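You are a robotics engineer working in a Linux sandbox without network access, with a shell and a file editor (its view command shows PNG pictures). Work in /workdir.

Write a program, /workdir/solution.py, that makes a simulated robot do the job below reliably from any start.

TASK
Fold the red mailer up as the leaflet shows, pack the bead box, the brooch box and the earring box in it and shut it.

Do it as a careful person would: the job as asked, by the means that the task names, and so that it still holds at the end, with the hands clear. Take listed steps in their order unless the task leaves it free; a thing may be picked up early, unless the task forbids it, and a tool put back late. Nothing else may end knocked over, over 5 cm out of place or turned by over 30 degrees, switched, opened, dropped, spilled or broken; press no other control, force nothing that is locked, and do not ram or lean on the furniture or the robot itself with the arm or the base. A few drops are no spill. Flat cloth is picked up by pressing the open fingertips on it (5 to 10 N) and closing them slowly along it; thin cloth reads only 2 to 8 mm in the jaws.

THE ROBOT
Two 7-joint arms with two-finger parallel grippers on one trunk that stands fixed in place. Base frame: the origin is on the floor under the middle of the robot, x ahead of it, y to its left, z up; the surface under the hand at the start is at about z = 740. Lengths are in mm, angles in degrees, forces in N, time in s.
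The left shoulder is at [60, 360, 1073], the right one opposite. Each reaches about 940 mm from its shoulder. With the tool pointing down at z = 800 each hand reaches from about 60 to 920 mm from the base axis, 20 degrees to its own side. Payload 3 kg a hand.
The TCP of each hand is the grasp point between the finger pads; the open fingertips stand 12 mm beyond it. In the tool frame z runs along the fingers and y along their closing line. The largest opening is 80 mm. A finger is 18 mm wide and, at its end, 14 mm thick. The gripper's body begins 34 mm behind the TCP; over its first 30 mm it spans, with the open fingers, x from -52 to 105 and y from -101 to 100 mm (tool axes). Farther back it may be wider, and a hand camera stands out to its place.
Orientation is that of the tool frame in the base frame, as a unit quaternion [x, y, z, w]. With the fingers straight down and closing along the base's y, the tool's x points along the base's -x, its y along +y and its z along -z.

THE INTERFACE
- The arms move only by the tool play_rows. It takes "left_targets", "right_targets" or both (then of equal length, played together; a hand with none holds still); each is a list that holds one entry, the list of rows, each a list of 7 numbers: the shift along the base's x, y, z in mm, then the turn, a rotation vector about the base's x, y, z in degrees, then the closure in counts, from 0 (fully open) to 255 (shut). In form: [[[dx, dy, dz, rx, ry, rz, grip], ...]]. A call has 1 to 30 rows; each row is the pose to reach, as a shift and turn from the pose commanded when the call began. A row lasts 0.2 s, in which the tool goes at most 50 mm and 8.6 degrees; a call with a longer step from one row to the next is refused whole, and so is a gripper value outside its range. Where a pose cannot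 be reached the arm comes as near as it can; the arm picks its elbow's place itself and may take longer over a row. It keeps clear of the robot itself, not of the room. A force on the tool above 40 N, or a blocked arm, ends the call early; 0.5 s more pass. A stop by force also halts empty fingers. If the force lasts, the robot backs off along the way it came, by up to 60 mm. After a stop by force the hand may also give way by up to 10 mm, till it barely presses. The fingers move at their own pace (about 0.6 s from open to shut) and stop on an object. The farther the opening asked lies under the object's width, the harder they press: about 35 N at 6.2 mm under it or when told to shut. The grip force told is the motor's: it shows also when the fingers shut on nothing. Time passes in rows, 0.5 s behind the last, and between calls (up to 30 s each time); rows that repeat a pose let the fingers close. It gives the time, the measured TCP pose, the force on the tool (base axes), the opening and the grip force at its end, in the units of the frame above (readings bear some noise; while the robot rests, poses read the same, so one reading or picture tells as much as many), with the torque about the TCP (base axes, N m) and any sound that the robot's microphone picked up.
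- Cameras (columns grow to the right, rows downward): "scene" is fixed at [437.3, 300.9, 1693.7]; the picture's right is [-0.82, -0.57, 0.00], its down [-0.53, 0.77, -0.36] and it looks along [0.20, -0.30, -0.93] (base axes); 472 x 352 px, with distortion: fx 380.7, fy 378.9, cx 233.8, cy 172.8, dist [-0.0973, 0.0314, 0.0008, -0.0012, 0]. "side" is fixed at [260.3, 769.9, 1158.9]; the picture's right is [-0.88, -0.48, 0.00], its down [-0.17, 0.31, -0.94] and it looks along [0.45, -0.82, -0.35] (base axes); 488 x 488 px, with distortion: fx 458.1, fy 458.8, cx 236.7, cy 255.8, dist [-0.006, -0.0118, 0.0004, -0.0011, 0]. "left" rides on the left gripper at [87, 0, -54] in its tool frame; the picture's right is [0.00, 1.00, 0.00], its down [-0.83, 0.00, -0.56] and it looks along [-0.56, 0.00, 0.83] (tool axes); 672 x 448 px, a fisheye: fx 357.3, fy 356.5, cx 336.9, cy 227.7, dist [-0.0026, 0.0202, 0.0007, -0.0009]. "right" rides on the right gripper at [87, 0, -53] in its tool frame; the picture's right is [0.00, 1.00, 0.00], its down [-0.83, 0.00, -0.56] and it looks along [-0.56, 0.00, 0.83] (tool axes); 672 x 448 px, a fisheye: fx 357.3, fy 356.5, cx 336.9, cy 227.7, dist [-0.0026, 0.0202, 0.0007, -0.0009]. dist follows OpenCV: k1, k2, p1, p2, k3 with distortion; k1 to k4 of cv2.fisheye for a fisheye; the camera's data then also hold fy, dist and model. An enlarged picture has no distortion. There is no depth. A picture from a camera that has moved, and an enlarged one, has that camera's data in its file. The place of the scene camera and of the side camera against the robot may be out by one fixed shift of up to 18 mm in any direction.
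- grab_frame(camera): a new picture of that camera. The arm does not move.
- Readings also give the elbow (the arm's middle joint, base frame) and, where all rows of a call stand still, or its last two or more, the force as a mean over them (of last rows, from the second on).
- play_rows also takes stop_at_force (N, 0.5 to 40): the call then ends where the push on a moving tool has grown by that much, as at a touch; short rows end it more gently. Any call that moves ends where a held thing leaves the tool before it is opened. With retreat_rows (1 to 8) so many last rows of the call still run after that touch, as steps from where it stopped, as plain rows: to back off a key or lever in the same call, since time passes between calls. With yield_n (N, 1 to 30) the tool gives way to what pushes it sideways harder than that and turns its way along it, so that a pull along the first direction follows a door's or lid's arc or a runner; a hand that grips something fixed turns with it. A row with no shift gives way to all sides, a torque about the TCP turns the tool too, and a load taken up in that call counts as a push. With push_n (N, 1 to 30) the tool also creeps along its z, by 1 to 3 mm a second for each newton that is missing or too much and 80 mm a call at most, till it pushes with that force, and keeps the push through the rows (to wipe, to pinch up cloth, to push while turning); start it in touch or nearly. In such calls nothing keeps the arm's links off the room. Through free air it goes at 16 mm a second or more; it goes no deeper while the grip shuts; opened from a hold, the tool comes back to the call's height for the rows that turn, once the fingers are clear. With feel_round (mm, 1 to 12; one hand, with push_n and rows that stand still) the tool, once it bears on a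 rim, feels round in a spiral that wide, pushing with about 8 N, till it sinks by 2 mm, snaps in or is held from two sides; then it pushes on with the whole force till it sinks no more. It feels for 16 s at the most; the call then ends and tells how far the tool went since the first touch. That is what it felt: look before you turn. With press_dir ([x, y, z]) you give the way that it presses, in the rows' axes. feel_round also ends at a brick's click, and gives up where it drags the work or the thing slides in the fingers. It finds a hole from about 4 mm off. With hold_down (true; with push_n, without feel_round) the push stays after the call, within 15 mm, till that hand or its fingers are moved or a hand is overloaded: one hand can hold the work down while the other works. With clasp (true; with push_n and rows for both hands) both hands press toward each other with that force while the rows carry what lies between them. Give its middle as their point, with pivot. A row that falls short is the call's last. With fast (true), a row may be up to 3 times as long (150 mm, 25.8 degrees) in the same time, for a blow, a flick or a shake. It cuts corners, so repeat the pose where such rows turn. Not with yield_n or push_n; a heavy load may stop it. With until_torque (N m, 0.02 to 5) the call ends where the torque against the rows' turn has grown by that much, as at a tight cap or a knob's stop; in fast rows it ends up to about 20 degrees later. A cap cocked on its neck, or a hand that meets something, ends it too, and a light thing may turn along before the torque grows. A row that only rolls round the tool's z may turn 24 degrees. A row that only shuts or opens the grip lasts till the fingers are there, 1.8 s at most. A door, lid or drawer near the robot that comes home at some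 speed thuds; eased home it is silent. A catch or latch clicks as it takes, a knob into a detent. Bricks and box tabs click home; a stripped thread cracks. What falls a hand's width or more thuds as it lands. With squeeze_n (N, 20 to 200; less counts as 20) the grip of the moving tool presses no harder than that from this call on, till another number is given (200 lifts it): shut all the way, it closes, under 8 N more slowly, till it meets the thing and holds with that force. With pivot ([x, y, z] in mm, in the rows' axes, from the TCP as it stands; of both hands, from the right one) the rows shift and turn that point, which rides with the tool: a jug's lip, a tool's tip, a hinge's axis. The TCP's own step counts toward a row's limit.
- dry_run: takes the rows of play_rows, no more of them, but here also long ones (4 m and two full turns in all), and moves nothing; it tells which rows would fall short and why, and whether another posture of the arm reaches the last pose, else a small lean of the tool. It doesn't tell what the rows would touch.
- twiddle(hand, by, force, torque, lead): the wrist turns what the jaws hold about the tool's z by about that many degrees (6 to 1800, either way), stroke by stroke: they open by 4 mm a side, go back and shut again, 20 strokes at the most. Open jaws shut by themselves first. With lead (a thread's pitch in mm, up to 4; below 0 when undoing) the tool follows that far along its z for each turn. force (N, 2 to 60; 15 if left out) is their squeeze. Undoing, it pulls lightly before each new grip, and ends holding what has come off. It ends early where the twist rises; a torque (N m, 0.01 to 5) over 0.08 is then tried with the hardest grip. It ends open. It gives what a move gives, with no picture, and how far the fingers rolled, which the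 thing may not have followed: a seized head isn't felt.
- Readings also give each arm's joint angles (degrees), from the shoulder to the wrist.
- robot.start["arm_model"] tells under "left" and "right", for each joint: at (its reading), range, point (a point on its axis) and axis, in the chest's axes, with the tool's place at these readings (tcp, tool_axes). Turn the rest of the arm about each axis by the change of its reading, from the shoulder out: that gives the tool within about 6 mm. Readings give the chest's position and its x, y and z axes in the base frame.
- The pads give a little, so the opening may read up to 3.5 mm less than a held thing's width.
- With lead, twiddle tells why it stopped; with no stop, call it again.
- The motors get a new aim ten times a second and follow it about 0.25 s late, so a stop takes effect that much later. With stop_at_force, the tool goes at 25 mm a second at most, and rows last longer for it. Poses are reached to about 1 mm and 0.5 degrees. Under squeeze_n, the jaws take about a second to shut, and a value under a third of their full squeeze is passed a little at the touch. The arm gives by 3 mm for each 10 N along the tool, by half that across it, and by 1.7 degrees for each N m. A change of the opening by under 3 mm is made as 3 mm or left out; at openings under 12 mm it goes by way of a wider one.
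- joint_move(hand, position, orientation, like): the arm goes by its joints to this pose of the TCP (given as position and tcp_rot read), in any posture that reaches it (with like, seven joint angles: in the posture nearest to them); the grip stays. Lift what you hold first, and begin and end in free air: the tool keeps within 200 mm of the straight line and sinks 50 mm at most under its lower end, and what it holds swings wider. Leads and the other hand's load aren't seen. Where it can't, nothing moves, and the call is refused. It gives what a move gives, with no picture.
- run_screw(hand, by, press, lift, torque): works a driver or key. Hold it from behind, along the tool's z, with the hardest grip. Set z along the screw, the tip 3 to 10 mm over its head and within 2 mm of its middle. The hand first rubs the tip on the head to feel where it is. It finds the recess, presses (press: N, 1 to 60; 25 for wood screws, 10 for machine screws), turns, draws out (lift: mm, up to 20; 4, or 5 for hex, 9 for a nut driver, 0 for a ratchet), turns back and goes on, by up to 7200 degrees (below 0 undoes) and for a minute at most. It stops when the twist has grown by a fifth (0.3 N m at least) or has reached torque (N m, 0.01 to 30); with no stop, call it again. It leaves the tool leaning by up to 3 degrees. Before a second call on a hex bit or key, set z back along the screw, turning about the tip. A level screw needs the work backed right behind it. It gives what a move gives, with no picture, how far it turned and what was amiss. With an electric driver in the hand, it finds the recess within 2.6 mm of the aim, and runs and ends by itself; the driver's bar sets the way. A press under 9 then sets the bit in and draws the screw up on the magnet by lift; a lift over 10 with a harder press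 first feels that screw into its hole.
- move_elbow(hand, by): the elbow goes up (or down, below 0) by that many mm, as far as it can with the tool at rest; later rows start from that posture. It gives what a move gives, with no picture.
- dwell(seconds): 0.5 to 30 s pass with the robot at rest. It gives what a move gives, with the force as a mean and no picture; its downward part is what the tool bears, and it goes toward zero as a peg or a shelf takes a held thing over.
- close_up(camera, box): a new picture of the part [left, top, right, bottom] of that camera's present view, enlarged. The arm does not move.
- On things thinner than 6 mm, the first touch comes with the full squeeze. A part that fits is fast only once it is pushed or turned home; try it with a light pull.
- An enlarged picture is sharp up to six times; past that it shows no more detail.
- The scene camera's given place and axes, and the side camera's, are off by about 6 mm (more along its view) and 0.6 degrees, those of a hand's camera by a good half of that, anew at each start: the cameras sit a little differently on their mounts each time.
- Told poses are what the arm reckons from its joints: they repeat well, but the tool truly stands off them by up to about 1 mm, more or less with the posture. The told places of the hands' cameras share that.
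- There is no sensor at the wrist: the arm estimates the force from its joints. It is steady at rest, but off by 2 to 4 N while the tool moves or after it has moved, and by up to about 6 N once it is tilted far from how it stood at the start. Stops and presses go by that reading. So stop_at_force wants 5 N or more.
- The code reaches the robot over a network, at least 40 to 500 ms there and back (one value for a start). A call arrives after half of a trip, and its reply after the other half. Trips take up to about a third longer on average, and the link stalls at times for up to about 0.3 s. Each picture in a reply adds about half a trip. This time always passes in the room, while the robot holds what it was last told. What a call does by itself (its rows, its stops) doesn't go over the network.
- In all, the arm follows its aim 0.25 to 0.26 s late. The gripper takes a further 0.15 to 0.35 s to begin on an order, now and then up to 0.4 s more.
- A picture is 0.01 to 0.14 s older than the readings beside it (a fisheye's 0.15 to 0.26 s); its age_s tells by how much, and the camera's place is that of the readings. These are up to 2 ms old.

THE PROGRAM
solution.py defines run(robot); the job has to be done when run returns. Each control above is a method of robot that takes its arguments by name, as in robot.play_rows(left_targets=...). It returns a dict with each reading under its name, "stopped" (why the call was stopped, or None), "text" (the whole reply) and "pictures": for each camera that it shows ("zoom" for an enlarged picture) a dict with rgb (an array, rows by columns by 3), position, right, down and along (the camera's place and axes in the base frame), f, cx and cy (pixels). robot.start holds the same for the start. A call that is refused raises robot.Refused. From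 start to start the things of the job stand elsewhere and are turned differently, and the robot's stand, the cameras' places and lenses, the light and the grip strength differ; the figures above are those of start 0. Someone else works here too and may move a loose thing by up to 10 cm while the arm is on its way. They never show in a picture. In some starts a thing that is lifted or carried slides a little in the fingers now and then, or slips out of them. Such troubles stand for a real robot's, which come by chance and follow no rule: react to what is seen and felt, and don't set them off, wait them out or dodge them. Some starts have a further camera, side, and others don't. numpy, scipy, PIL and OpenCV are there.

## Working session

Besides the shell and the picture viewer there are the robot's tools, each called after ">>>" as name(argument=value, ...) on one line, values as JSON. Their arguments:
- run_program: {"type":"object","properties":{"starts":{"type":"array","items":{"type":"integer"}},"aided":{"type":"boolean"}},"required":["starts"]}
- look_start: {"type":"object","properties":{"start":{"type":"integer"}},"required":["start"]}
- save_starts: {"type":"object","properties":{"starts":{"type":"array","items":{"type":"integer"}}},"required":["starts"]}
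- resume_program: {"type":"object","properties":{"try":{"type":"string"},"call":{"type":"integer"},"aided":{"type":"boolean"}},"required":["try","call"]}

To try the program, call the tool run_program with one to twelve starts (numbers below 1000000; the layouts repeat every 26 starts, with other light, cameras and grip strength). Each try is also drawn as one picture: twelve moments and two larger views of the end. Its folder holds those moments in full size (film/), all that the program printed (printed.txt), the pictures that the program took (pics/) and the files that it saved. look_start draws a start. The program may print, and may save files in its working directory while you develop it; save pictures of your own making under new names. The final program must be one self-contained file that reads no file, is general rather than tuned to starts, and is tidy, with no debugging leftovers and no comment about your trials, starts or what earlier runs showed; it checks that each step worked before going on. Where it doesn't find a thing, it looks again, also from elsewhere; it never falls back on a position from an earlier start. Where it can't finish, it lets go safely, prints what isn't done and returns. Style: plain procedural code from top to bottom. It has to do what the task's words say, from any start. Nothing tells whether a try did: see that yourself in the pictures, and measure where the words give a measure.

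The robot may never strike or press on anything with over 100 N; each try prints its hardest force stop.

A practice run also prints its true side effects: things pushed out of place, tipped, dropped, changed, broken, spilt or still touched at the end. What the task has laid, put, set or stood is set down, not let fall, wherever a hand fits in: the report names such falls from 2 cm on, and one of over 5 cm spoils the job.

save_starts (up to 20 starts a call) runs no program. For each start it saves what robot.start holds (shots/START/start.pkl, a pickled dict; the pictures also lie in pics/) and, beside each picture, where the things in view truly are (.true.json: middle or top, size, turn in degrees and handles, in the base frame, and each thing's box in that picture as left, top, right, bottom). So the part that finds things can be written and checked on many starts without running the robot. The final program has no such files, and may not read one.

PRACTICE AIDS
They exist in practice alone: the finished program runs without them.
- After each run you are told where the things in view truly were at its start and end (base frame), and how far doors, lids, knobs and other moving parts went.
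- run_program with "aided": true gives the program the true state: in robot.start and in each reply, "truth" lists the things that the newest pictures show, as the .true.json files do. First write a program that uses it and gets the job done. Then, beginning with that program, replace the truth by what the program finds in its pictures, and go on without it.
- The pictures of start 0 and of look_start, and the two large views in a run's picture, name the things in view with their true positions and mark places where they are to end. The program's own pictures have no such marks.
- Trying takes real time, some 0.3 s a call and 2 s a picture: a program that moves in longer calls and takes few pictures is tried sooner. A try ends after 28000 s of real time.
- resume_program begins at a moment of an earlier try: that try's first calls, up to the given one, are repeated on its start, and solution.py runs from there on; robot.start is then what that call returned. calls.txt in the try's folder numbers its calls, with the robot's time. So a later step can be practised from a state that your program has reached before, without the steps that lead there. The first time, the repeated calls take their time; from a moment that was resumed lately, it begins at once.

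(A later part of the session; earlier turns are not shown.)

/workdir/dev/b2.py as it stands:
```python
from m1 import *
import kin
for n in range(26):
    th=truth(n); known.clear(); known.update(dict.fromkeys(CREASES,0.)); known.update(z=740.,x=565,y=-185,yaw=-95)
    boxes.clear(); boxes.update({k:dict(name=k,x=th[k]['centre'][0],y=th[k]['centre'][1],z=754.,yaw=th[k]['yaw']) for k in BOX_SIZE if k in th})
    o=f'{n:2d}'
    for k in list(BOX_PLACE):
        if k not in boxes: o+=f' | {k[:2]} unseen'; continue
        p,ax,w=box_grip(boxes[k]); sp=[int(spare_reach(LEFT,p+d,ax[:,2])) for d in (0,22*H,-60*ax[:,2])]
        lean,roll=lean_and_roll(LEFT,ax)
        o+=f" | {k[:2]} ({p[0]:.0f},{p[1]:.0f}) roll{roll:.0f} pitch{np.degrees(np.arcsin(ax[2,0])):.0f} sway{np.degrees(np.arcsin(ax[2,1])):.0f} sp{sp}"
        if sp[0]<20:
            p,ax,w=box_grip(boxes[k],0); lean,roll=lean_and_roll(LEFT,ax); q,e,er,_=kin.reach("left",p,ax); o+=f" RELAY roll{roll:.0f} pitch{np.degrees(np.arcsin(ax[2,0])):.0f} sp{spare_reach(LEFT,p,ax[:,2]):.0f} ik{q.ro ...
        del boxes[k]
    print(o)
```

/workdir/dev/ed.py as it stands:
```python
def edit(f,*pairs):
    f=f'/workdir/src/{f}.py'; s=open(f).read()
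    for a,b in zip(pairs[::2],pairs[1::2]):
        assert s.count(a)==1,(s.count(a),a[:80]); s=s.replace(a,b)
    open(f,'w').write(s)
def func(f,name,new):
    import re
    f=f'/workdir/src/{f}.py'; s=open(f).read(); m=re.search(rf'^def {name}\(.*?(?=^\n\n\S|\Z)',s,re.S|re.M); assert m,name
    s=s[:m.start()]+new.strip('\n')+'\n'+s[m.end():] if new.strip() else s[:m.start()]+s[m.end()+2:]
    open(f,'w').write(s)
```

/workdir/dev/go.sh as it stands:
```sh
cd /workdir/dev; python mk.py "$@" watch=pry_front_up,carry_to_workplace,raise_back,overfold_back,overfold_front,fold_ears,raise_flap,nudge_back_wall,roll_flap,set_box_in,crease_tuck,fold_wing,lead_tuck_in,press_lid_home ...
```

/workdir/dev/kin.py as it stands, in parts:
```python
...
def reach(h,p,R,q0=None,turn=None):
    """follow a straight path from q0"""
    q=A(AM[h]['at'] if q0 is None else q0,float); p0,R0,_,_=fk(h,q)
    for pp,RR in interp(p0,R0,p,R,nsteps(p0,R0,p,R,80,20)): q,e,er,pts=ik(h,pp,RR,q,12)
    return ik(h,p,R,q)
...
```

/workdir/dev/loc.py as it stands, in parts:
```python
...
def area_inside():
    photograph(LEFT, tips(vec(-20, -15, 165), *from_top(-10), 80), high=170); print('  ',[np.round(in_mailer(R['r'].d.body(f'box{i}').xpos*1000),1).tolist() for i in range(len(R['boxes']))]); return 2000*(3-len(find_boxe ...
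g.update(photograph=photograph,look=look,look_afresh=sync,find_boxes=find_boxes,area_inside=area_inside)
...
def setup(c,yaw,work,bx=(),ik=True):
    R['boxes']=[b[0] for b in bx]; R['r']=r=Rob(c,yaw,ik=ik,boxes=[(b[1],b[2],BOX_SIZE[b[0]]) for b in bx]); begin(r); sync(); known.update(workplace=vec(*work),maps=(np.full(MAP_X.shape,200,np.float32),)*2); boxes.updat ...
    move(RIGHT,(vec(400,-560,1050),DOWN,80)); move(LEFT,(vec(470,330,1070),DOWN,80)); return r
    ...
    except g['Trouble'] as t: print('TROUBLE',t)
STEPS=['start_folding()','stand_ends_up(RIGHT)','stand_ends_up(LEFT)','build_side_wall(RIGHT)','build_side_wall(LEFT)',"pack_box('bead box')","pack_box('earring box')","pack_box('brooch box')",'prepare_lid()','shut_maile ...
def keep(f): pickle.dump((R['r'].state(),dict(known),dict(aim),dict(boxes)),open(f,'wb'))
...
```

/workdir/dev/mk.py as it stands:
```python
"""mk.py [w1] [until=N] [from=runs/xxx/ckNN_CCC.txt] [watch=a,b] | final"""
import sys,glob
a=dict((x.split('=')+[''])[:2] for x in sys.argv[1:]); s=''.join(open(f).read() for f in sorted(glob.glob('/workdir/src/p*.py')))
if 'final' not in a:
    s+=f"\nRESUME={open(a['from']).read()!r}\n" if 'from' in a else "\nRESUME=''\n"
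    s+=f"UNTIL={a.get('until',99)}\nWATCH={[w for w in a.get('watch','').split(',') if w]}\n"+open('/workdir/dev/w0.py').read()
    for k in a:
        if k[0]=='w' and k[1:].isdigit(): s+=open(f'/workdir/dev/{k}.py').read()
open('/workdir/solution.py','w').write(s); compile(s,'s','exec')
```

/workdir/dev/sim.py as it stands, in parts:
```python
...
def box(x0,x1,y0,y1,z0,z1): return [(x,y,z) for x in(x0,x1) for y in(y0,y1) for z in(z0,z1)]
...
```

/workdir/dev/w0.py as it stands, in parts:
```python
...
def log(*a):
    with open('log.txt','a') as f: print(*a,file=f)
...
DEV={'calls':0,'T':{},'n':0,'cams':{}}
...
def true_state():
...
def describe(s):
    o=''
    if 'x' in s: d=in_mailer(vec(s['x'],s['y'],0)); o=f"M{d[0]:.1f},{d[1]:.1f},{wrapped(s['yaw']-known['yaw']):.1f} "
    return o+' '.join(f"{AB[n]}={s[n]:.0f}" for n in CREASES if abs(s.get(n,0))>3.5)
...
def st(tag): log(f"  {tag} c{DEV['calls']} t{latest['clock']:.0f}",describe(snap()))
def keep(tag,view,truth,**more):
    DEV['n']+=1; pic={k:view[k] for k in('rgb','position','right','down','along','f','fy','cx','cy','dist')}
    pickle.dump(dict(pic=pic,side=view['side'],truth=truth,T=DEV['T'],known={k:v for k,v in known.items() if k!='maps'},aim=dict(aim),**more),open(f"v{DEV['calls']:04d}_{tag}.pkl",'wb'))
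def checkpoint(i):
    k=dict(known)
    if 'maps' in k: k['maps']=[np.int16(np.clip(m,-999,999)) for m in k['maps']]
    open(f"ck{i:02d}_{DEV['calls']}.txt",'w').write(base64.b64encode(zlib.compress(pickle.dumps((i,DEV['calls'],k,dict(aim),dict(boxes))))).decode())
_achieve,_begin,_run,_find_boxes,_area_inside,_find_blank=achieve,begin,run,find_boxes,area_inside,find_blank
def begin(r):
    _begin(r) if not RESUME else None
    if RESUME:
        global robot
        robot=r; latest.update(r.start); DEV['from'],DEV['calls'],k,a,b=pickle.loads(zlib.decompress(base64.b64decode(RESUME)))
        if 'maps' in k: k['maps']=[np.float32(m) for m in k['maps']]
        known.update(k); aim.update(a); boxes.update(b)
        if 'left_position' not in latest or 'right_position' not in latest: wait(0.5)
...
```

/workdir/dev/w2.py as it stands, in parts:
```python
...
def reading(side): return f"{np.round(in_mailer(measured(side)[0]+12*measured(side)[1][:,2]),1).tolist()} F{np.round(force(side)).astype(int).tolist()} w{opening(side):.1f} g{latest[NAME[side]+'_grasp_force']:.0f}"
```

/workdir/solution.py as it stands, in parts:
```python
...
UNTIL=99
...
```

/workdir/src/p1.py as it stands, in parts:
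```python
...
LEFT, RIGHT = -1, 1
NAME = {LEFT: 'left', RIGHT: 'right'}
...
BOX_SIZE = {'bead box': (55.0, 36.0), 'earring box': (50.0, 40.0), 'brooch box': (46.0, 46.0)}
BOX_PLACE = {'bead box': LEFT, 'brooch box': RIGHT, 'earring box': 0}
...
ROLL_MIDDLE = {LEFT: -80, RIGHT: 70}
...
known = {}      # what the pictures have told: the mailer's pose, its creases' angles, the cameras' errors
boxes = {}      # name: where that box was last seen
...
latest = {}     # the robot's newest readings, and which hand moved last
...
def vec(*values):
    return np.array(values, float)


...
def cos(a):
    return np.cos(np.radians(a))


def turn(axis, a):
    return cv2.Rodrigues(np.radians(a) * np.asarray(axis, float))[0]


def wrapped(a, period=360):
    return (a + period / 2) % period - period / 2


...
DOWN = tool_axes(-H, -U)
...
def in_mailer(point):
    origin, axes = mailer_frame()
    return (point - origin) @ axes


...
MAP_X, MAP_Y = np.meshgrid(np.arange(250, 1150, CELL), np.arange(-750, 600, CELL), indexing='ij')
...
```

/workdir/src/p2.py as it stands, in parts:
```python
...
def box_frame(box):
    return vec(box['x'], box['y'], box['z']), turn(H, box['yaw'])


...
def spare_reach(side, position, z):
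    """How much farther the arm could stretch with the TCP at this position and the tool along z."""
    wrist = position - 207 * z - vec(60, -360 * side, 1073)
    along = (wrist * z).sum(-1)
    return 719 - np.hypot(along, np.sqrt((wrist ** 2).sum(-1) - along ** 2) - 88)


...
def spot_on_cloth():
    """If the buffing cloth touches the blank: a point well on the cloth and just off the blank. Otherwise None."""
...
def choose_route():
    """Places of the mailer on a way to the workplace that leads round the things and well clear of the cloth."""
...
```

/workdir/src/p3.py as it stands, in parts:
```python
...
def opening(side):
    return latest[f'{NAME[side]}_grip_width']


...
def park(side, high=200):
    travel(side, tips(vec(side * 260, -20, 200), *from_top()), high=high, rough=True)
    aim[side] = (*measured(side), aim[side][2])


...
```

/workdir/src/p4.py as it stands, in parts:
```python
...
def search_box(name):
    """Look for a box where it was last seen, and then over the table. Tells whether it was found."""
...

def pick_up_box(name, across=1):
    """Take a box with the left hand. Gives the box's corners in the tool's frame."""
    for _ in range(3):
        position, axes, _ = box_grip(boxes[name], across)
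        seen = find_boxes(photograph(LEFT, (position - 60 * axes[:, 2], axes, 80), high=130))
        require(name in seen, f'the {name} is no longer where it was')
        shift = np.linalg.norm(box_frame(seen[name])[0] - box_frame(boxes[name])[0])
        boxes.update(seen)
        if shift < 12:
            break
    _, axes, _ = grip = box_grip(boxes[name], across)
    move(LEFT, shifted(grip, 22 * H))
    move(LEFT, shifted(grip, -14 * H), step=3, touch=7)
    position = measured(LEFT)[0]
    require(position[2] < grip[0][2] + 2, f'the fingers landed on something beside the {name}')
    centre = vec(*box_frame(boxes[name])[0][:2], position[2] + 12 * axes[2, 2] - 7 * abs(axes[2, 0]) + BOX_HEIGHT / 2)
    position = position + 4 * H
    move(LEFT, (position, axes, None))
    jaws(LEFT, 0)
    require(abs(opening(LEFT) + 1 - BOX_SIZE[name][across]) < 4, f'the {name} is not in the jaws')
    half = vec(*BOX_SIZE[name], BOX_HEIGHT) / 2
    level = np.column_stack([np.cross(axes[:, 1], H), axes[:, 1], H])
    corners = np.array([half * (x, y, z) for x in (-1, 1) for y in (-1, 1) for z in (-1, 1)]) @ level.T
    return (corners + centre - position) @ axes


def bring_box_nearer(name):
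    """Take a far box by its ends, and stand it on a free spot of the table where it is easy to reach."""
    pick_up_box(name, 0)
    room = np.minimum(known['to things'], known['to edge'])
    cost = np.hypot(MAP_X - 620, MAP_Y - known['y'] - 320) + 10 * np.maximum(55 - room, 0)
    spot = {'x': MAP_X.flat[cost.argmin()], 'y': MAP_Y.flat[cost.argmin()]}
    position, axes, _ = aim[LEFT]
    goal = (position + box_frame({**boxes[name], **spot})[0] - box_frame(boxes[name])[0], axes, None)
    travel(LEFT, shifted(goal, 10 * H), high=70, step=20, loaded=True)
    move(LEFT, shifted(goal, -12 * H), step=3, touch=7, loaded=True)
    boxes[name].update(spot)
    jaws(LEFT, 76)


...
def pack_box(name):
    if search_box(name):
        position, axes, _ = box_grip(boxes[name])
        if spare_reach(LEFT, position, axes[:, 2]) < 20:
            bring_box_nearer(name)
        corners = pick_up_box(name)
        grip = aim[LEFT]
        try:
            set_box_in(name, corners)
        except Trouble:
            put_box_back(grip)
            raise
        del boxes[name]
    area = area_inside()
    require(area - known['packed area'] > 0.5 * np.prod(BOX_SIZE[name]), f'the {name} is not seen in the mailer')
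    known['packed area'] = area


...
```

```bash
cd /workdir/dev; cat > e15.py <<'E'
from ed import *
func('p4','box_grip','''
def box_grip(box, by_ends=False):
    """A pose with the jaws across the box's width or length; if possible upright, within reach and clear of things."""
    centre, (length, width) = box_frame(box)[0], BOX_SIZE[box['name']]
    others = [box_frame(other)[0] for other in boxes.values() if other['name'] != box['name']]
    choices = []
    for quarter in range(0, 4, 1 if by_ends or length == width else 2):
        roll = ROLL_MIDDLE[LEFT] + wrapped(box['yaw'] + 90 * quarter - ROLL_MIDDLE[LEFT])
        size = length if quarter % 2 else width
        for pitch in (0, 10, -10, 20, 30, 36):
            axes = turn(H, roll) @ turn(V, pitch) @ DOWN
            position = centre - 9 * axes[:, 2]
            fingers = centre + np.outer((-1, 1), axes[:, 1]) * (size / 2 + 16)
            body = in_mailer(position + vec((0, 101, -50), (0, -101, -50), (100, 0, -50)) @ axes.T)
            cost = abs(pitch) + 0.08 * abs(roll) + 50 * (abs(roll - ROLL_MIDDLE[LEFT]) > 155)
            cost += 3 * max(0, 30 - spare_reach(LEFT, position, axes[:, 2]))
            cost += sum(3 * max(0, 42 - np.linalg.norm(fingers - other, axis=1).min()) for other in others)
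            cost += 100 * np.any((np.abs(body[:, 0]) < 150) & (np.abs(body[:, 1]) < 95))
            choices.append((cost, position, axes, size + 16))
    return min(choices, key=lambda choice: choice[0])[1:]
''')
edit('p4','def pick_up_box(name, across=1):','def pick_up_box(name, by_ends=False):',
"position, axes, _ = box_grip(boxes[name], across)\n","position, axes, _ = box_grip(boxes[name], by_ends)\n",
"_, axes, _ = grip = box_grip(boxes[name], across)","_, axes, width = grip = box_grip(boxes[name], by_ends)",
"abs(opening(LEFT) + 1 - BOX_SIZE[name][across]) < 4","abs(opening(LEFT) + 17 - width) < 4",
'''"""Take a far box by its ends, and stand it on a free spot of the table where it is easy to reach."""
    pick_up_box(name, 0)''','''"""Take a box that lies awkwardly, and stand it on a free spot of the table where it is easy to reach."""
    pick_up_box(name, by_ends=True)''',
'''        position, axes, _ = box_grip(boxes[name])
        if spare_reach(LEFT, position, axes[:, 2]) < 20:
''','''        position, axes, _ = box_grip(boxes[name])
        if spare_reach(LEFT, position, axes[:, 2]) < 22 or -axes[2, 2] < cos(15):
''')
E
python e15.py; sed -i 's/if sp\[0\]<20:/if sp[0]<22 or -ax[2,2]<cos(15):/; s/box_grip(boxes\[k\],0)/box_grip(boxes[k],True)/' b2.py; python b2.py | egrep "^(12|13|18|24|19|20)"
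python - <<'E'
import re
s=open('w0.py').read()
s=s.replace("known={k:v for k,v in known.items() if k!='maps'}","known={k:v for k,v in known.items() if not k.startswith('to ')}")
s=s.replace("    if 'maps' in k: k['maps']=[np.int16(np.clip(m,-999,999)) for m in k['maps']]\n","    k.update({n:np.int16(np.clip(m,-999,999)) for n,m in k.items() if n.startswith('to ')})\n")
s=s.replace("        if 'maps' in k: k['maps']=[np.float32(m) for m in k['maps']]\n","        k.update({n:np.float32(m) for n,m in k.items() if n.startswith('to ')})\n")
s=s.replace("robot=r; latest.update(r.start);","robot=r; latest.update(r.start,**{'busy hand':LEFT});")
open('w0.py','w').write(s)
s=open('loc.py').read()
s=s.replace("known.update(workplace=vec(*work),maps=(np.full(MAP_X.shape,200,np.float32),)*2)","known.update(dict.fromkeys(('to things','to edge','to cloth'),np.full(MAP_X.shape,200,np.float32)),workplace=vec(*work))")
s=s.replace("\"pack_box('earring box')\",\"pack_box('brooch box')\"","\"pack_box('brooch box')\",\"pack_box('earring box')\"")
s=s.replace("high=170); print(","high=170); park(LEFT); print(")
open('loc.py','w').write(s)
E
cat w3.py; grep -n maps *.py | cut -c1-100; (python loc.py 0 10 > loc.out 2>&1 &)
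```

```text
12 | be (629,38) roll13 pitch30 sway0 sp[58, 61, 39] RELAY roll-77 pitch0 sp147 ik[ 16.  45.  14. 101. -17.  35. -36.] 0 | br (614,115) roll-82 pitch0 sway0 sp[191, 194, 199] | ea (602,192) roll4 pitch0 sway0 sp[228, 232, 237]
13 | be (842,34) roll-138 pitch36 sway0 sp[-13, -9, 5] RELAY roll-228 pitch36 sp32 ik[ 28.  73. -10.  57.  57.  26. 113.] 0 | br (798,102) roll-53 pitch-10 sway0 sp[43, 46, 59] | ea (752,163) roll32 pitch0 sway0 sp[79, 82, 86]
18 | be (732,210) roll44 pitch0 sway0 sp[109, 113, 116] | br (782,150) roll-51 pitch0 sway0 sp[47, 50, 53] | ea (827,87) roll-145 pitch30 sway0 sp[28, 33, 52] RELAY roll-235 pitch20 sp32 ik[ 33.  72. -27.  58.  53.  45. 117.] 0
19 | be (750,87) roll-98 pitch0 sway0 sp[56, 59, 63] | br (674,105) roll-13 pitch0 sway0 sp[133, 136, 140] | ea (598,122) roll72 pitch0 sway0 sp[208, 212, 216]
20 | be (727,42) roll-4 pitch0 sway0 sp[59, 63, 66] | br (739,119) roll-99 pitch0 sway0 sp[78, 81, 85] | ea (751,196) roll-13 pitch0 sway0 sp[88, 91, 95]
24 | be (711,175) roll62 pitch0 sway0 sp[121, 124, 128] | br (776,132) roll-33 pitch0 sway0 sp[47, 50, 54] | ea (838,86) roll-128 pitch30 sway0 sp[-4, 0, 9] RELAY roll-218 pitch20 sp30 ik[ 47.  85. -58.  55.  82.  53. 117.] 0
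# the seat, step by step, with further variants
def seat_tab(side):
    sounds.clear()
    def note(tag):
        t=snap(); log('   seat',tag,reading(side),describe({k:v for k,v in t.items() if k in('x','y','yaw','back','front') or k.startswith(NAME[side])}))
    def go(h,width,u=90.6,lean=0,dv=0):
        move(side,*[shifted(straddle(side,h,width,u,lean),dv*V)]*2,step=3); note((h,width,u,lean,dv)); return bool(sounds)
    note('start')
    for deep in (17,14):
        for h,width in ((27,26),(27,15),(27,6),(deep+2,6),(deep,6),(deep,13),(deep,6),(deep,17)):
            if go(h,width): return True
    for a in ((15,12),(15,12,90.6,0,4),(15,12,90.6,0,-4),(15,12,87),(15,12,94),(15,12,90.6,6),(15,12,90.6,-6),(40,30),(40,6),(16,6),(16,14),(24,30),(20,26),(20,20),(20,15),(20,10),(20,6),(18,14)):
        if go(*a): return True
    return False
e12.py:47:edit('p2',"    to_things, to_edge = known['maps']\n","    to_things, to_edge = known['to t
e12.py:78:edit('p4',"    known['maps'] = map_table(overviews + views)\n","    map_table(overviews + 
vu3.py:13:    known.clear(); known.update(D[a]['known']); aim.update(D[a]['aim']); known['x']+=dx; k
```

```bash
cd /workdir/dev; cat > w4.py <<'E'
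# after the last step: the relay of far boxes
_ach2=achieve
def achieve(step,*a):
    if DEV.get('step',-1)+1==UNTIL:
        park(RIGHT)
        for name in BOX_PLACE:
            if name in boxes and not (spare_reach(LEFT,box_grip(boxes[name])[0],box_grip(boxes[name])[1][:,2])>=22 and -box_grip(boxes[name])[1][2,2]>cos(15)):
                try:
                    search_box(name); bring_box_nearer(name); log('  relayed',boxes[name],reading(LEFT)); c=pick_up_box(name); log('  picked',reading(LEFT),c.round(1).tolist())
                except Trouble as t: log('  TROUBLE',t)
    return _ach2(step,*a)
E
cat >> w2.py <<'E'
_press_down,_pin_cloth,_carry,_seat=press_down,pin_cloth,carry_to_workplace,seat_tab
def press_down(side,pose,give,load,unloaded):
    c=DEV['calls']
    try: _press_down(side,pose,give,load,unloaded)
    finally: log(f"  press {NAME[side]} load {load} unl {unloaded:.0f} n{DEV['calls']-c}",reading(side))
def carry_to_workplace(side):
    log('  route',choose_route()[[7,-1]].round().tolist(),'spot',spot_on_cloth()); _carry(side); log('  carried',reading(side),reading(-side))
def seat_tab(side):
    c=DEV['calls']; global move; m=move
    def logged(side,*a,**k):
        r=m(side,*a,**k); log('    seat',reading(side),'CLICK' if sounds else '',describe({k:v for k,v in true_state().items() if k in('back','front') or k.startswith(NAME[side])}) if sounds else ''); return r
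    move=logged
    try: return _seat(side)
    finally: move=m; st('seat')
E
sh go.sh w2 w4 until=2; cat loc.out; python -c "
import kin; print(kin.AM['left']['range'])"
```

```text
1361
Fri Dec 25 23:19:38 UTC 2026
start_folding()
  look  t14 M[0, 0, 1] y-87 
  look  t48 M[-2, 2, 1] y-94 F=69
  look back,front t92 M[2, 11, 1] y-96 F=48 B=42
stand_ends_up(RIGHT)
  look  t100 M[0, 0, 1] y-96 F=48 B=42
[[-164.0, 164.0], [-99.0, 99.0], [-164.0, 164.0], [6.0, 174.0], [-164.0, 164.0], [-33.0, 179.0], [-209.0, 119.0]]
```

>>> run_program(starts=[53,31,51,39], aided=true)

```text
start 53: the program ran to its end; ended at 518 s after 242 calls; force stops 0; side effects: buffing cloth was pushed out of place; picture: runs/031_start53/film.png
truly, at the start (base frame, mm): red mailer middle [610.0, -168.0, 742.0], turned -139.0 degrees; bead box middle [592.0, 294.0, 754.0], turned 85.0 degrees; red mailer inside top [613.0, -171.0, 743.0], turned -139.0 degrees; brooch box middle [669.0, 280.0, 754.0], turned 80.0 degrees; earring box middle [746.0, 267.0, 754.0], turned 75.0 degrees; red mailer front wall middle [556.0, -106.0, 742.0], turned to -0.0 degrees (shut 90.0, open 0.0); red mailer right front ear middle [476.0, -178.0, 742.0], turned to -0.0 degrees (shut 90.0, open 0.0); red mailer right outer wall middle [520.0, -247.0, 742.0], turned to -0.1 degrees (shut 90.0, open 0.0); red mailer right wall top middle [494.0, -270.0, 742.0], turned to -0.0 degrees (shut 90.0, open 0.0); red mailer right inner wall middle [468.0, -293.0, 742.0], turned to 0.0 degrees (shut 90.0, open 0.0); red mailer left front ear middle [637.0, -36.0, 742.0], turned to -0.0 degrees (shut 90.0, open 0.0); red mailer right back ear middle [583.0, -300.0, 742.0], turned to -0.0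 degrees (shut 90.0, open 0.0); red mailer back wall middle [665.0, -231.0, 742.0], turned to 0.1 degrees (shut 90.0, open 0.0); red mailer left outer wall middle [700.0, -89.0, 742.0], turned to -0.0 degrees (shut 90.0, open 0.0); red mailer left wall top middle [727.0, -66.0, 742.0], turned to -0.0 degrees (shut 90.0, open 0.0); red mailer left back ear middle [745.0, -158.0, 742.0], turned to -0.0 degrees (shut 90.0, open 0.0)
truly, at the end (base frame, mm): red mailer middle [560.0, -161.0, 753.0], turned -92.0 degrees; bead box middle [592.0, 294.0, 754.0], turned 85.0 degrees; red mailer inside top [564.0, -161.0, 754.0], turned -92.0 degrees; brooch box middle [669.0, 280.0, 754.0], turned 80.0 degrees; earring box middle [746.0, 267.0, 754.0], turned 75.0 degrees; narrow plywood board middle [669.0, 280.0, 743.0], turned 80.0 degrees; red mailer right inner wall middle [553.0, -350.0, 754.0], turned to -0.0 degrees (shut 90.0, open 0.0); red mailer right front ear middle [492.0, -266.0, 791.0], turned to 0.0 degrees (shut 90.0, open 0.0); red mailer right wall top middle [554.0, -316.0, 753.0], turned to -0.1 degrees (shut 90.0, open 0.0); red mailer right outer wall middle [555.0, -281.0, 753.0], turned to 0.3 degrees (shut 90.0, open 0.0); red mailer left inner wall middle [567.0, 28.0, 754.0], turned to 0.1 degrees (shut 90.0, open 0.0)
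truly, parts that move: red mailer front wall turns from 90 (shut) to 0 (open) degrees: -0 at the start, -0 to 90.1 on the way, 51 at the end; red mailer right front ear turns from 90 (shut) to 0 (open) degrees: -0 at the start, -0 to -0 on the way, 0 at the end; red mailer right outer wall turns from 90 (shut) to 0 (open) degrees: -0.1 at the start, -0.1 to 1.2 on the way, 0.3 at the end; red mailer right wall top turns from 90 (shut) to 0 (open) degrees: -0 at the start, -0.1 to -0 on the way, -0.1 at the end; red mailer right inner wall turns from 90 (shut) to 0 (open) degrees: 0 at the start, 0 to 0 on the way, -0 at the end; red mailer left front ear turns from 90 (shut) to 0 (open) degrees: -0 at the start, -0 to -0 on the way, 0 at the end; red mailer right back ear turns from 90 (shut) to 0 (open) degrees: -0 at the start, -0 to 1.2 on the way, 0.9 at the end; red mailer back wall turns from 90 (shut) to 0 (open) degrees: 0.1 at the start, -0.1 to 81.3 on the way, 30.3 at the end
Trouble: the back wall did not come up.
Trouble: the back wall did not come up.
Trouble: the back wall did not come up.
Trouble: the back wall did not come up.
Not done: starting the front and back walls; the front and back walls and the right ears; the left ears; the right wall; the left wall; packing the bead box; packing the brooch box; packing the earring box; shutting the lid.

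start 31: the program ran to its end; ended at 171 s after 82 calls; force stops 0; side effects: none; picture: runs/031_start31/film.png
truly, at the start (base frame, mm): red mailer middle [635.0, -175.0, 742.0], turned -131.0 degrees; bead box middle [707.0, 107.0, 754.0], turned -148.0 degrees; red mailer inside top [638.0, -177.0, 743.0], turned -131.0 degrees; brooch box middle [671.0, 176.0, 754.0], turned -152.0 degrees; earring box middle [635.0, 245.0, 754.0], turned -157.0 degrees; red mailer right front ear middle [503.0, -203.0, 742.0], turned to -0.0 degrees (shut 90.0, open 0.0); red mailer front wall middle [572.0, -121.0, 742.0], turned to 0.0 degrees (shut 90.0, open 0.0); red mailer right outer wall middle [556.0, -265.0, 742.0], turned to -0.0 degrees (shut 90.0, open 0.0); red mailer right wall top middle [534.0, -292.0, 742.0], turned to 0.0 degrees (shut 90.0, open 0.0); red mailer right inner wall middle [511.0, -317.0, 742.0], turned to 0.0 degrees (shut 90.0, open 0.0); narrow plywood board middle [671.0, 176.0, 743.0], turned -152.0 degrees; red mailer left front ear middle [643.0, -40.0, 742.0], turned to 0.0 degrees (shut 90.0, open 0.0); red mailer right back ear middle [626.0, -309.0, 742.0], turned to -0.0 degrees (shut 90.0, open 0.0); red mailer back wall middle [698.0, -229.0, 742.0], turned to 0.1 degrees (shut 90.0, open 0.0); red mailer left outer wall middle [713.0, -84.0, 742.0], turned to -0.0 degrees (shut 90.0, open 0.0); red mailer left wall top middle [736.0, -57.0, 742.0], turned to 0.0 degrees (shut 90.0, open 0.0)
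truly, at the end (base frame, mm): red mailer middle [569.0, -182.0, 741.0], turned -95.0 degrees; bead box middle [707.0, 107.0, 754.0], turned -148.0 degrees; red mailer inside top [573.0, -183.0, 743.0], turned -95.0 degrees; brooch box middle [671.0, 176.0, 754.0], turned -152.0 degrees; earring box middle [635.0, 245.0, 754.0], turned -157.0 degrees; red mailer right inner wall middle [551.0, -370.0, 742.0], turned to -0.0 degrees (shut 90.0, open 0.0); red mailer left inner wall middle [587.0, 6.0, 742.0], turned to -0.0 degrees (shut 90.0, open 0.0); red mailer left wall top middle [583.0, -28.0, 742.0], turned to -0.0 degrees (shut 90.0, open 0.0); red mailer right wall top middle [554.0, -336.0, 742.0], turned to -0.0 degrees (shut 90.0, open 0.0); red mailer left front ear middle [508.0, -68.0, 764.0], turned to 0.0 degrees (shut 90.0, open 0.0); red mailer right front ear middle [488.0, -283.0, 764.0], turned to 0.0 degrees (shut 90.0, open 0.0); narrow plywood board middle [671.0, 176.0, 743.0], turned -152.0 degrees; red mailer left outer wall middle [580.0, -63.0, 742.0], turned to 0.1 degrees (shut 90.0, open 0.0); red mailer right outer wall middle [557.0, -302.0, 742.0], turned to 0.3 degrees (shut 90.0, open 0.0); red mailer right back ear middle [633.0, -296.0, 760.0], turned to 0.7 degrees (shut 90.0, open 0.0); red mailer left back ear middle [654.0, -82.0, 760.0], turned to 0.0 degrees (shut 90.0, open 0.0)
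truly, parts that move: red mailer right front ear turns from 90 (shut) to 0 (open) degrees: -0 at the start, -0 to -0 on the way, 0 at the end; red mailer front wall turns from 90 (shut) to 0 (open) degrees: 0 at the start, 0 to 88.7 on the way, 49 at the end; red mailer right outer wall turns from 90 (shut) to 0 (open) degrees: -0 at the start, -0 to 0.6 on the way, 0.3 at the end; red mailer right wall top turns from 90 (shut) to 0 (open) degrees: 0 at the start, 0 to 0 on the way, -0 at the end; red mailer right inner wall turns from 90 (shut) to 0 (open) degrees: 0 at the start, 0 to 0 on the way, -0 at the end; red mailer left front ear turns from 90 (shut) to 0 (open) degrees: 0 at the start, 0 to 0 on the way, 0 at the end; red mailer right back ear turns from 90 (shut) to 0 (open) degrees: -0 at the start, -0 to 0.7 on the way, 0.7 at the end; red mailer back wall turns from 90 (shut) to 0 (open) degrees: 0.1 at the start, 0 to 78.8 on the way, 37.7 at the end

start 51: the program ran to its end; ended at 165 s after 79 calls; force stops 0; side effects: none; picture: runs/031_start51/film.png
truly, at the start (base frame, mm): red mailer middle [627.0, -218.0, 742.0], turned -134.0 degrees; bead box middle [550.0, 104.0, 754.0], turned 83.0 degrees; red mailer inside top [630.0, -220.0, 743.0], turned -134.0 degrees; brooch box middle [626.0, 88.0, 754.0], turned 78.0 degrees; earring box middle [703.0, 73.0, 754.0], turned 74.0 degrees; narrow plywood board middle [626.0, 88.0, 743.0], turned 78.0 degrees; red mailer right front ear middle [494.0, -238.0, 742.0], turned to -0.0 degrees (shut 90.0, open 0.0); red mailer right wall top middle [519.0, -328.0, 742.0], turned to 0.0 degrees (shut 90.0, open 0.0); red mailer right outer wall middle [543.0, -304.0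, 742.0], turned to -0.0 degrees (shut 90.0, open 0.0); red mailer right inner wall middle [495.0, -353.0, 742.0], turned to 0.0 degrees (shut 90.0, open 0.0); red mailer right back ear middle [610.0, -352.0, 742.0], turned to -0.0 degrees (shut 90.0, open 0.0); red mailer front wall middle [568.0, -160.0, 742.0], turned to 0.0 degrees (shut 90.0, open 0.0); red mailer back wall middle [687.0, -276.0, 742.0], turned to 0.1 degrees (shut 90.0, open 0.0); red mailer left front ear middle [644.0, -84.0, 742.0], turned to -0.0 degrees (shut 90.0, open 0.0); mailer leaflet middle [915.0, 165.0, 873.0], turned -90.0 degrees; red mailer right lid wing middle [675.0, -404.0, 742.0], turned to -0.0 degrees (shut 90.0, open 0.0)
truly, at the end (base frame, mm): red mailer middle [568.0, -238.0, 741.0], turned -95.0 degrees; bead box middle [550.0, 104.0, 754.0], turned 83.0 degrees; red mailer inside top [572.0, -238.0, 743.0], turned -95.0 degrees; brooch box middle [626.0, 88.0, 754.0], turned 78.0 degrees; earring box middle [703.0, 73.0, 754.0], turned 74.0 degrees; red mailer left inner wall middle [586.0, -50.0, 742.0], turned to -0.0 degrees (shut 90.0, open 0.0); red mailer right inner wall middle [551.0, -426.0, 742.0], turned to -0.0 degrees (shut 90.0, open 0.0); narrow plywood board middle [626.0, 88.0, 743.0], turned 78.0 degrees; red mailer left wall top middle [583.0, -83.0, 742.0], turned to -0.0 degrees (shut 90.0, open 0.0); red mailer right wall top middle [554.0, -392.0, 742.0], turned to -0.0 degrees (shut 90.0, open 0.0); red mailer left front ear middle [507.0, -124.0, 764.0], turned to 0.0 degrees (shut 90.0, open 0.0); red mailer right front ear middle [487.0, -338.0, 764.0], turned to 0.0 degrees (shut 90.0, open 0.0); red mailer left outer wall middle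 [579.0, -118.0, 742.0], turned to 0.3 degrees (shut 90.0, open 0.0); red mailer right outer wall middle [557.0, -357.0, 742.0], turned to 0.3 degrees (shut 90.0, open 0.0); red mailer left back ear middle [653.0, -137.0, 760.0], turned to 0.7 degrees (shut 90.0, open 0.0); red mailer right back ear middle [634.0, -352.0, 760.0], turned to 0.5 degrees (shut 90.0, open 0.0)
truly, parts that move: red mailer right front ear turns from 90 (shut) to 0 (open) degrees: -0 at the start, -0 to -0 on the way, 0 at the end; red mailer right wall top turns from 90 (shut) to 0 (open) degrees: 0 at the start, 0 to 0 on the way, -0 at the end; red mailer right outer wall turns from 90 (shut) to 0 (open) degrees: -0 at the start, -0 to 0.6 on the way, 0.3 at the end; red mailer right inner wall turns from 90 (shut) to 0 (open) degrees: 0 at the start, 0 to 0 on the way, -0 at the end; red mailer right back ear turns from 90 (shut) to 0 (open) degrees: -0 at the start, -0 to 0.5 on the way, 0.5 at the end; red mailer front wall turns from 90 (shut) to 0 (open) degrees: 0 at the start, 0 to 88.3 on the way, 48.4 at the end; red mailer back wall turns from 90 (shut) to 0 (open) degrees: 0.1 at the start, 0 to 77.7 on the way, 36.6 at the end; red mailer left front ear turns from 90 (shut) to 0 (open) degrees: -0 at the start, -0 to -0 on the way, 0 at the end

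start 39: the program ran to its end; ended at 153 s after 76 calls; force stops 0; side effects: none; picture: runs/031_start39/film.png
truly, at the start (base frame, mm): red mailer middle [679.0, -242.0, 741.0], turned -121.0 degrees; bead box middle [846.0, 38.0, 754.0], turned -138.0 degrees; red mailer inside top [683.0, -244.0, 743.0], turned -121.0 degrees; brooch box middle [799.0, 101.0, 754.0], turned -143.0 degrees; earring box middle [752.0, 163.0, 754.0], turned -148.0 degrees; red mailer right front ear middle [554.0, -293.0, 741.0], turned to -0.0 degrees (shut 90.0, open 0.0); red mailer front wall middle [608.0, -200.0, 741.0], turned to 0.0 degrees (shut 90.0, open 0.0); red mailer right outer wall middle [618.0, -345.0, 741.0], turned to -0.0 degrees (shut 90.0, open 0.0); red mailer right wall top middle [600.0, -375.0, 741.0], turned to -0.0 degrees (shut 90.0, open 0.0); red mailer right inner wall middle [583.0, -405.0, 741.0], turned to -0.0 degrees (shut 90.0, open 0.0); green clay slug middle [652.0, 445.0, 752.0], turned -90.0 degrees; red mailer right back ear middle [694.0, -376.0, 741.0], turned to 0.0 degrees (shut 90.0, open 0.0); narrow plywood board middle [799.0, 101.0, 743.0], turned -143.0 degrees; red mailer left front ear middle [664.0, -108.0, 741.0], turned to -0.0 degrees (shut 90.0, open 0.0); red mailer back wall middle [751.0, -285.0, 741.0], turned to -0.0 degrees (shut 90.0, open 0.0); yellow clay slug middle [708.0, 445.0, 752.0], turned -90.0 degrees
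truly, at the end (base frame, mm): red mailer middle [625.0, -175.0, 741.0], turned -95.0 degrees; bead box middle [846.0, 38.0, 754.0], turned -138.0 degrees; red mailer inside top [629.0, -175.0, 743.0], turned -95.0 degrees; brooch box middle [799.0, 101.0, 754.0], turned -143.0 degrees; earring box middle [752.0, 163.0, 754.0], turned -148.0 degrees; red mailer right inner wall middle [609.0, -363.0, 742.0], turned to -0.0 degrees (shut 90.0, open 0.0); red mailer left inner wall middle [641.0, 13.0, 742.0], turned to -0.0 degrees (shut 90.0, open 0.0); red mailer right wall top middle [612.0, -329.0, 742.0], turned to -0.0 degrees (shut 90.0, open 0.0); red mailer left wall top middle [638.0, -21.0, 742.0], turned to -0.0 degrees (shut 90.0, open 0.0); red mailer right front ear middle [545.0, -276.0, 764.0], turned to 0.0 degrees (shut 90.0, open 0.0); red mailer left front ear middle [563.0, -62.0, 764.0], turned to 0.0 degrees (shut 90.0, open 0.0); red mailer right outer wall middle [615.0, -294.0, 742.0], turned to 0.3 degrees (shut 90.0, open 0.0); red mailer left outer wall middle [635.0, -55.0, 742.0], turned to 0.1 degrees (shut 90.0, open 0.0); red mailer right back ear middle [691.0, -288.0, 760.0], turned to 0.6 degrees (shut 90.0, open 0.0); red mailer left back ear middle [710.0, -74.0, 760.0], turned to 0.1 degrees (shut 90.0, open 0.0); red mailer right lid wing middle [757.0, -287.0, 810.0], turned to 0.9 degrees (shut 90.0, open 0.0)
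truly, parts that move: red mailer right front ear turns from 90 (shut) to 0 (open) degrees: -0 at the start, -0 to -0 on the way, 0 at the end; red mailer front wall turns from 90 (shut) to 0 (open) degrees: 0 at the start, 0 to 89 on the way, 48.9 at the end; red mailer right outer wall turns from 90 (shut) to 0 (open) degrees: -0 at the start, -0 to 0.7 on the way, 0.3 at the end; red mailer right wall top turns from 90 (shut) to 0 (open) degrees: -0 at the start, -0 to -0 on the way, -0 at the end; red mailer right inner wall turns from 90 (shut) to 0 (open) degrees: -0 at the start, -0 to -0 on the way, -0 at the end; red mailer right back ear turns from 90 (shut) to 0 (open) degrees: 0 at the start, 0 to 0.7 on the way, 0.6 at the end; red mailer left front ear turns from 90 (shut) to 0 (open) degrees: -0 at the start, -0 to -0 on the way, 0 at the end; red mailer back wall turns from 90 (shut) to 0 (open) degrees: -0 at the start, -0 to 77.5 on the way, 37 at the end
```

```bash
cd /workdir/runs; for s in 53 31 51 39; do echo == $s; cut -c1-230 031_start$s/log.txt | head -40; done; cat ../dev/loc.out
```

```text
== 53
0 find_blank () c0 t0
  boxes ea:q0.98,-5.7,0.5,0 br:q0.88,-5.7,0.2,4 be:q0.86,-3.6,0.4,-1
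  blank c20 t43 M-0.5,0.1,0.1 
  z 740.2 at [ 610. -169. -139.] work [ 555. -160.  -92.] mounts [-1.2, 4.7, -3.8, -0.0, -0.1, -0.1, 1.8, -3.3, -3.9, 0.1, 0.2, -0.2]
1 start_folding () c22 t43
  press right load 27 unl -1 n2 [49.2, 61.7, 7.6] F[4, -2, 23] w77.2 g0
  look l  c29 t60 M-0.9,0.3,0.2 
       saw 0.84 err 0.9,-0.5,-0.1 
  pry_front_up c41 t84 M-2.8,3.3,-1.2 F=37
  press right load 11 unl -2 n2 [-97.4, 255.1, 5.1] F[1, 1, 6] w0.0 g31
  route [[462.0, -44.0, -115.0], [555.0, -160.0, -92.0]] spot [ 850.  -297.   740.2]
  carry_to_workplace c53 t112 M-1.8,1.6,-0.8 F=69
  carried [-34.6, -64.0, 40.1] F[-1, 1, 2] w2.7 g43 [125.8, 300.6, 5.0] F[0, 0, 8] w0.0 g31
  look r  c59 t118 M-2.2,1.3,-0.9 F=69
       saw 0.69 err 0.9,0.9,0.3 
  press right load 20 unl -0 n2 [61.4, 152.7, 8.4] F[3, -2, 16] w76.7 g0
  raise_back c71 t155 M-2.6,-0.0,0.2 F=69 B=31
  look r B,F c78 t168 M-3.1,9.4,0.2 F=48
       saw 0.39 err 0.8,32.2,-0.1 F=61/48
  VISION WRONG
  TROUBLE the back wall did not come up
  trouble c78 t168 M0.0,0.0,0.0 F=48
  recover
  look lr F,B,lid,tuck c91 t189 M-0.1,-1.8,0.3 
       saw 0.35 err 3.3,29.7,0.2 
  VISION WRONG
  press right load 27 unl -0 n3 [49.6, 63.3, 7.8] F[4, -2, 23] w77.2 g1
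  look l  c99 t207 M0.0,-5.3,-0.5 F=48
       saw 0.30 err 1.2,-17.1,-3.9 F=66/48 B=-6/-0 lid=-2/3 tuck=-22/0 Lbe=-5/1 Rbe=-9/1 Rw=8/1
  VISION WRONG
  route [[557.0, -158.0, -92.0], [555.0, -160.0, -92.0]] spot None
  carry_to_workplace c106 t227 M0.2,0.0,-0.0 F=70 B=11
  carried [-35.1, -65.2, 38.9] F[-2, -1, 0] w2.7 g43 [405.1, -140.8, 298.4] F[-1, 1, -1] w77.0 g0
  look r  c110 t230 M-0.0,0.2,-0.0 F=70 B=11
       saw 0.48 err -0.3,-1.2,0.0 B=-0/11 Lo=5/0
  VISION WRONG
  press right load 20 unl 0 n3 [61.1, 153.8, 7.9] F[1, -2, 18] w76.7 g0
  raise_back c123 t267 M-0.2,0.5,0.1 F=70 B=31
  look r B,F c130 t280 M-0.4,8.7,0.3 F=51
       saw 0.37 err 0.8,25.9,0.5 F=64/51
== 31
0 find_blank () c0 t0
  boxes be:q0.98,1.0,4.0,-2 br:q0.91,1.0,4.9,-1 ea:q1.00,1.1,5.5,1
  blank c20 t41 M-0.4,0.5,-0.1 
  z 740.6 at [ 634. -175. -131.] work [ 565. -185.  -95.] mounts [-5.1, -1.0, 0.9, -0.2, 0.1, -0.2, -0.5, -0.3, -3.7, -0.3, 0.0, 0.1]
1 start_folding () c22 t41
  press right load 27 unl -1 n3 [48.9, 62.8, 8.1] F[7, -5, 22] w77.4 g1
  look l  c30 t59 M-1.4,0.8,-0.1 
       saw 0.93 err 0.8,-0.8,0.1 
  pry_front_up c42 t83 M-1.8,3.0,-0.7 F=37
  press right load 11 unl 0 n3 [37.2, 301.3, 5.0] F[2, -2, 8] w0.0 g22
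  route [[500.0, -140.0, -113.0], [565.0, -185.0, -95.0]] spot [ 838.  -399.   740.6]
  carry_to_workplace c54 t110 M-2.4,2.0,-0.1 F=68
  carried [-34.3, -64.3, 39.5] F[1, 2, 1] w2.9 g30 [188.1, 291.7, 4.8] F[-3, -2, 10] w0.0 g23
  look r  c60 t116 M-3.0,2.3,0.1 F=68
       saw 0.93 err 0.3,-0.3,-0.2 
  press right load 20 unl -0 n3 [61.4, 152.1, 8.0] F[1, -6, 16] w76.8 g1
  raise_back c73 t153 M-0.2,0.0,0.1 F=69 B=38
  look r B,F c80 t167 M-0.6,1.5,-0.4 F=49
       saw 0.93 err 0.7,-1.2,0.2 
  end c81 t171 M-0.7,1.0,0.3 
cpu 9
== 51
0 find_blank () c0 t0
  boxes ea:q1.00,-1.9,-1.5,-1 br:q0.86,-2.7,0.6,-0 be:q0.88,-3.4,1.7,-0
  blank c20 t42 M-0.3,-0.2,0.0 
  z 740.3 at [ 627. -218. -134.] work [ 565. -240.  -95.] mounts [-1.5, 4.2, 5.3, 0.2, 0.1, -0.4, -4.7, -2.4, 9.2, 0.2, 0.1, -0.1]
1 start_folding () c22 t42
  press right load 27 unl 0 n2 [49.4, 62.0, 8.4] F[7, -4, 24] w76.9 g0
  look l  c29 t59 M-0.9,0.3,-0.1 
       saw 0.93 err 0.3,-0.1,0.2 
  pry_front_up c42 t83 M-2.0,3.1,-0.7 F=37
  press right load 11 unl -2 n1 [23.4, 300.2, 5.7] F[-1, 1, 6] w0.0 g17
  route [[516.0, -209.0, -115.0], [565.0, -240.0, -95.0]] spot [ 826.  -444.   740.3]
  carry_to_workplace c52 t107 M1.3,0.1,-3.4 F=68
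  carried [-34.4, -65.3, 39.7] F[0, 0, 2] w3.4 g22 [180.0, 278.5, 5.7] F[-4, 2, 4] w0.0 g17
  look r  c58 t113 M-1.6,1.9,-0.9 F=68
       saw 0.89 err 1.2,0.9,0.5 
  press right load 20 unl -1 n2 [62.3, 152.1, 8.5] F[1, -4, 17] w76.6 g0
  raise_back c70 t148 M-2.6,-0.7,0.5 F=69 B=36
  look r B,F c77 t161 M-2.3,0.1,0.2 F=48
       saw 0.93 err 0.4,0.1,-0.1 
  end c78 t165 M-0.4,-0.2,0.3 
cpu 8
== 39
0 find_blank () c0 t0
  boxes 
  blank c20 t40 M0.9,-0.8,0.0 
  z 739.7 at [ 680. -242. -121.] work [ 620. -175.  -95.] mounts [1.1, 2.2, -13.6, -0.5, -0.4, 0.3, 3.6, 0.8, 2.5, -0.1, -0.2, -0.2]
1 start_folding () c22 t40
  press right load 27 unl -1 n4 [49.0, 62.7, 8.6] F[4, -4, 24] w77.0 g0
  look l  c31 t58 M-0.7,0.3,0.1 
       saw 0.92 err 0.2,0.6,0.0 
  pry_front_up c42 t79 M-0.7,1.6,-0.4 F=38
  route [[651.0, -209.0, -108.0], [620.0, -175.0, -95.0]] spot None
  carry_to_workplace c50 t96 M-1.4,2.1,0.1 F=69
  carried [-34.7, -64.4, 39.5] F[-1, -1, 2] w2.8 g29 [402.4, -185.7, 298.4] F[-2, 1, -1] w77.0 g0
  look r  c54 t99 M-1.4,1.9,-0.2 F=69
       saw 0.91 err -0.5,2.0,-0.1 
  press right load 20 unl -1 n3 [62.1, 153.3, 8.6] F[6, -6, 17] w77.0 g0
  ! c60 t113 raise_back<g left hand out of reach, approached as far as the arm can: row 18 (row 18: the arm is stretched; short by 3.0 mm and 1.0 degrees)
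  raise_back c67 t135 M1.5,0.1,0.7 F=69 B=37
  look r B,F c74 t149 M1.4,1.2,-0.0 F=49
       saw 0.89 err -0.5,1.5,0.2 
  end c75 t153 M0.6,-1.5,0.0 
cpu 9
start_folding()
  look  t14 M[0, 0, 1] y-87 
  look  t48 M[-2, 2, 1] y-94 F=69
  look back,front t92 M[2, 11, 1] y-96 F=48 B=42
stand_ends_up(RIGHT)
  look  t100 M[0, 0, 1] y-96 F=48 B=42
  look back t134 M[0, -8, 1] y-98 F=48 B=83
  look front t157 M[0, 6, 1] y-96 F=83 B=83
  look right front ear,right back ear t202 M[-1, 1, 1] y-96 F=83 B=84 Rfe=77 Rbe=75
stand_ends_up(LEFT)
  look  t220 M[0, 0, 1] y-96 F=83 B=84 Rfe=77 Rbe=75
  look left front ear,left back ear t264 M[1, 1, 1] y-96 F=83 B=84 Lfe=77 Lbe=75 Rfe=77 Rbe=75
build_side_wall(RIGHT)
  look  t275 M[0, 0, 1] y-96 F=83 B=84 Lfe=77 Lbe=75 Rfe=77 Rbe=75
  look right wall t309 M[1, 0, 3] y-96 F=90 B=83 Lfe=77 Lbe=75 Rfe=85 Rbe=79 Ro=47
   ! roll_flap build_side_wall hands near 13 ('blk', 'body')
   ! roll_flap build_side_wall hands near 13 ('blk', 'body')
   ! seat_tab build_side_wall hands near 12 ('blk', 'body')
   ! seat_tab build_side_wall hands near 19 ('blk', 'body')
   ! seat_tab build_side_wall click right hands near 23 ('blk', 'body')
   ! seat_tab build_side_wall hands near 24 ('blk', 'body')
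   ! build_side_wall <module> hands near 24 ('blk', 'body')
  look right wall t345 M[-1, 0, 1] y-96 F=86 B=84 Lfe=77 Lbe=75 Rfe=89 Rbe=89 Ro=90 Rt=90 Ri=90
build_side_wall(LEFT)
  look  t348 M[0, 0, 1] y-96 F=85 B=84 Lfe=77 Lbe=75 Rfe=89 Rbe=89 Ro=90 Rt=90 Ri=90
  look left wall t380 M[-3, 0, 9] y-96 F=90 B=84 Lfe=85 Lbe=80 Lo=46 Rfe=89 Rbe=89 Ro=90 Rt=90 Ri=90
   ! roll_flap build_side_wall hands near 12 ('body', 'blk')
   ! roll_flap build_side_wall hands near 12 ('body', 'blk')
   ! seat_tab build_side_wall hands near 10 ('body', 'blk')
   ! seat_tab build_side_wall click left hands near 17 ('body', 'blk')
   ! seat_tab build_side_wall hands near 20 ('body', 'blk')
   ! seat_tab build_side_wall hands near 22 ('body', 'blk')
   ! build_side_wall <module> hands near 23 ('body', 'blk')
  look left wall t415 M[5, 1, 1] y-95 F=88 B=85 Lfe=89 Lbe=89 Lo=90 Lt=90 Li=90 Rfe=89 Rbe=89 Ro=90 Rt=90 Ri=90
pack_box('bead box')
   [[-46.0, -4.8, 10.7], [-385.4, -99.7, 8.0], [-469.9, -100.3, 8.0]]
pack_box('brooch box')
   ! jaws set_box_in hit {'left inner wall/left body': 0.9}
   [[-46.1, -3.3, 10.7], [40.3, -4.8, 10.7], [-468.7, -105.9, 8.0]]
pack_box('earring box')
   [[-47.2, -2.4, 10.7], [39.2, -1.9, 10.7], [-5.3, -4.9, 10.7]]
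prepare_lid()
  look  t520 M[-1, 9, 1] y-89 F=85 B=84 Lfe=89 Lbe=89 Lo=90 Lt=90 Li=90 Rfe=89 Rbe=89 Ro=90 Rt=90 Ri=90
  look  t532 M[0, 0, 1] y-89 F=90 B=84 Lfe=89 Lbe=89 Lo=90 Lt=90 Li=90 Rfe=89 Rbe=89 Ro=89 Rt=90 Ri=90
   ! fold_wing prepare_lid hit {'lid/right body': 2.7, 'right lid wing/right body': 0.1}
   ! fold_wing prepare_lid hit {'right lid wing/right body': 1.4, 'lid/right body': 1.0}
  look tuck,left wing t582 M[1, 0, 1] y-89 F=90 B=85 tuck=42 Lfe=89 Lbe=89 Lo=90 Lt=90 Li=90 Lw=89 Rfe=89 Rbe=89 Ro=90 Rt=90 Ri=90
shut_mailer()
  look lid t602 M[-1, 1, 1] y-89 F=87 B=85 tuck=42 Lfe=89 Lbe=89 Lo=90 Lt=91 Li=89 Lw=89 Rfe=89 Rbe=89 Ro=90 Rt=90 Ri=90
  look right wing t635 M[0, 0, 1] y-88 F=86 B=84 tuck=42 Lfe=89 Lbe=89 Lo=89 Lt=92 Li=89 Lw=89 Rfe=89 Rbe=89 Ro=90 Rt=90 Ri=90 Rw=89
  look lid t670 M[-1, 3, 1] y-88 F=84 B=91 lid=87 tuck=91 Lfe=89 Lbe=89 Lo=90 Lt=90 Li=90 Lw=89 Rfe=89 Rbe=89 Ro=90 Rt=90 Ri=90 Rw=89
```

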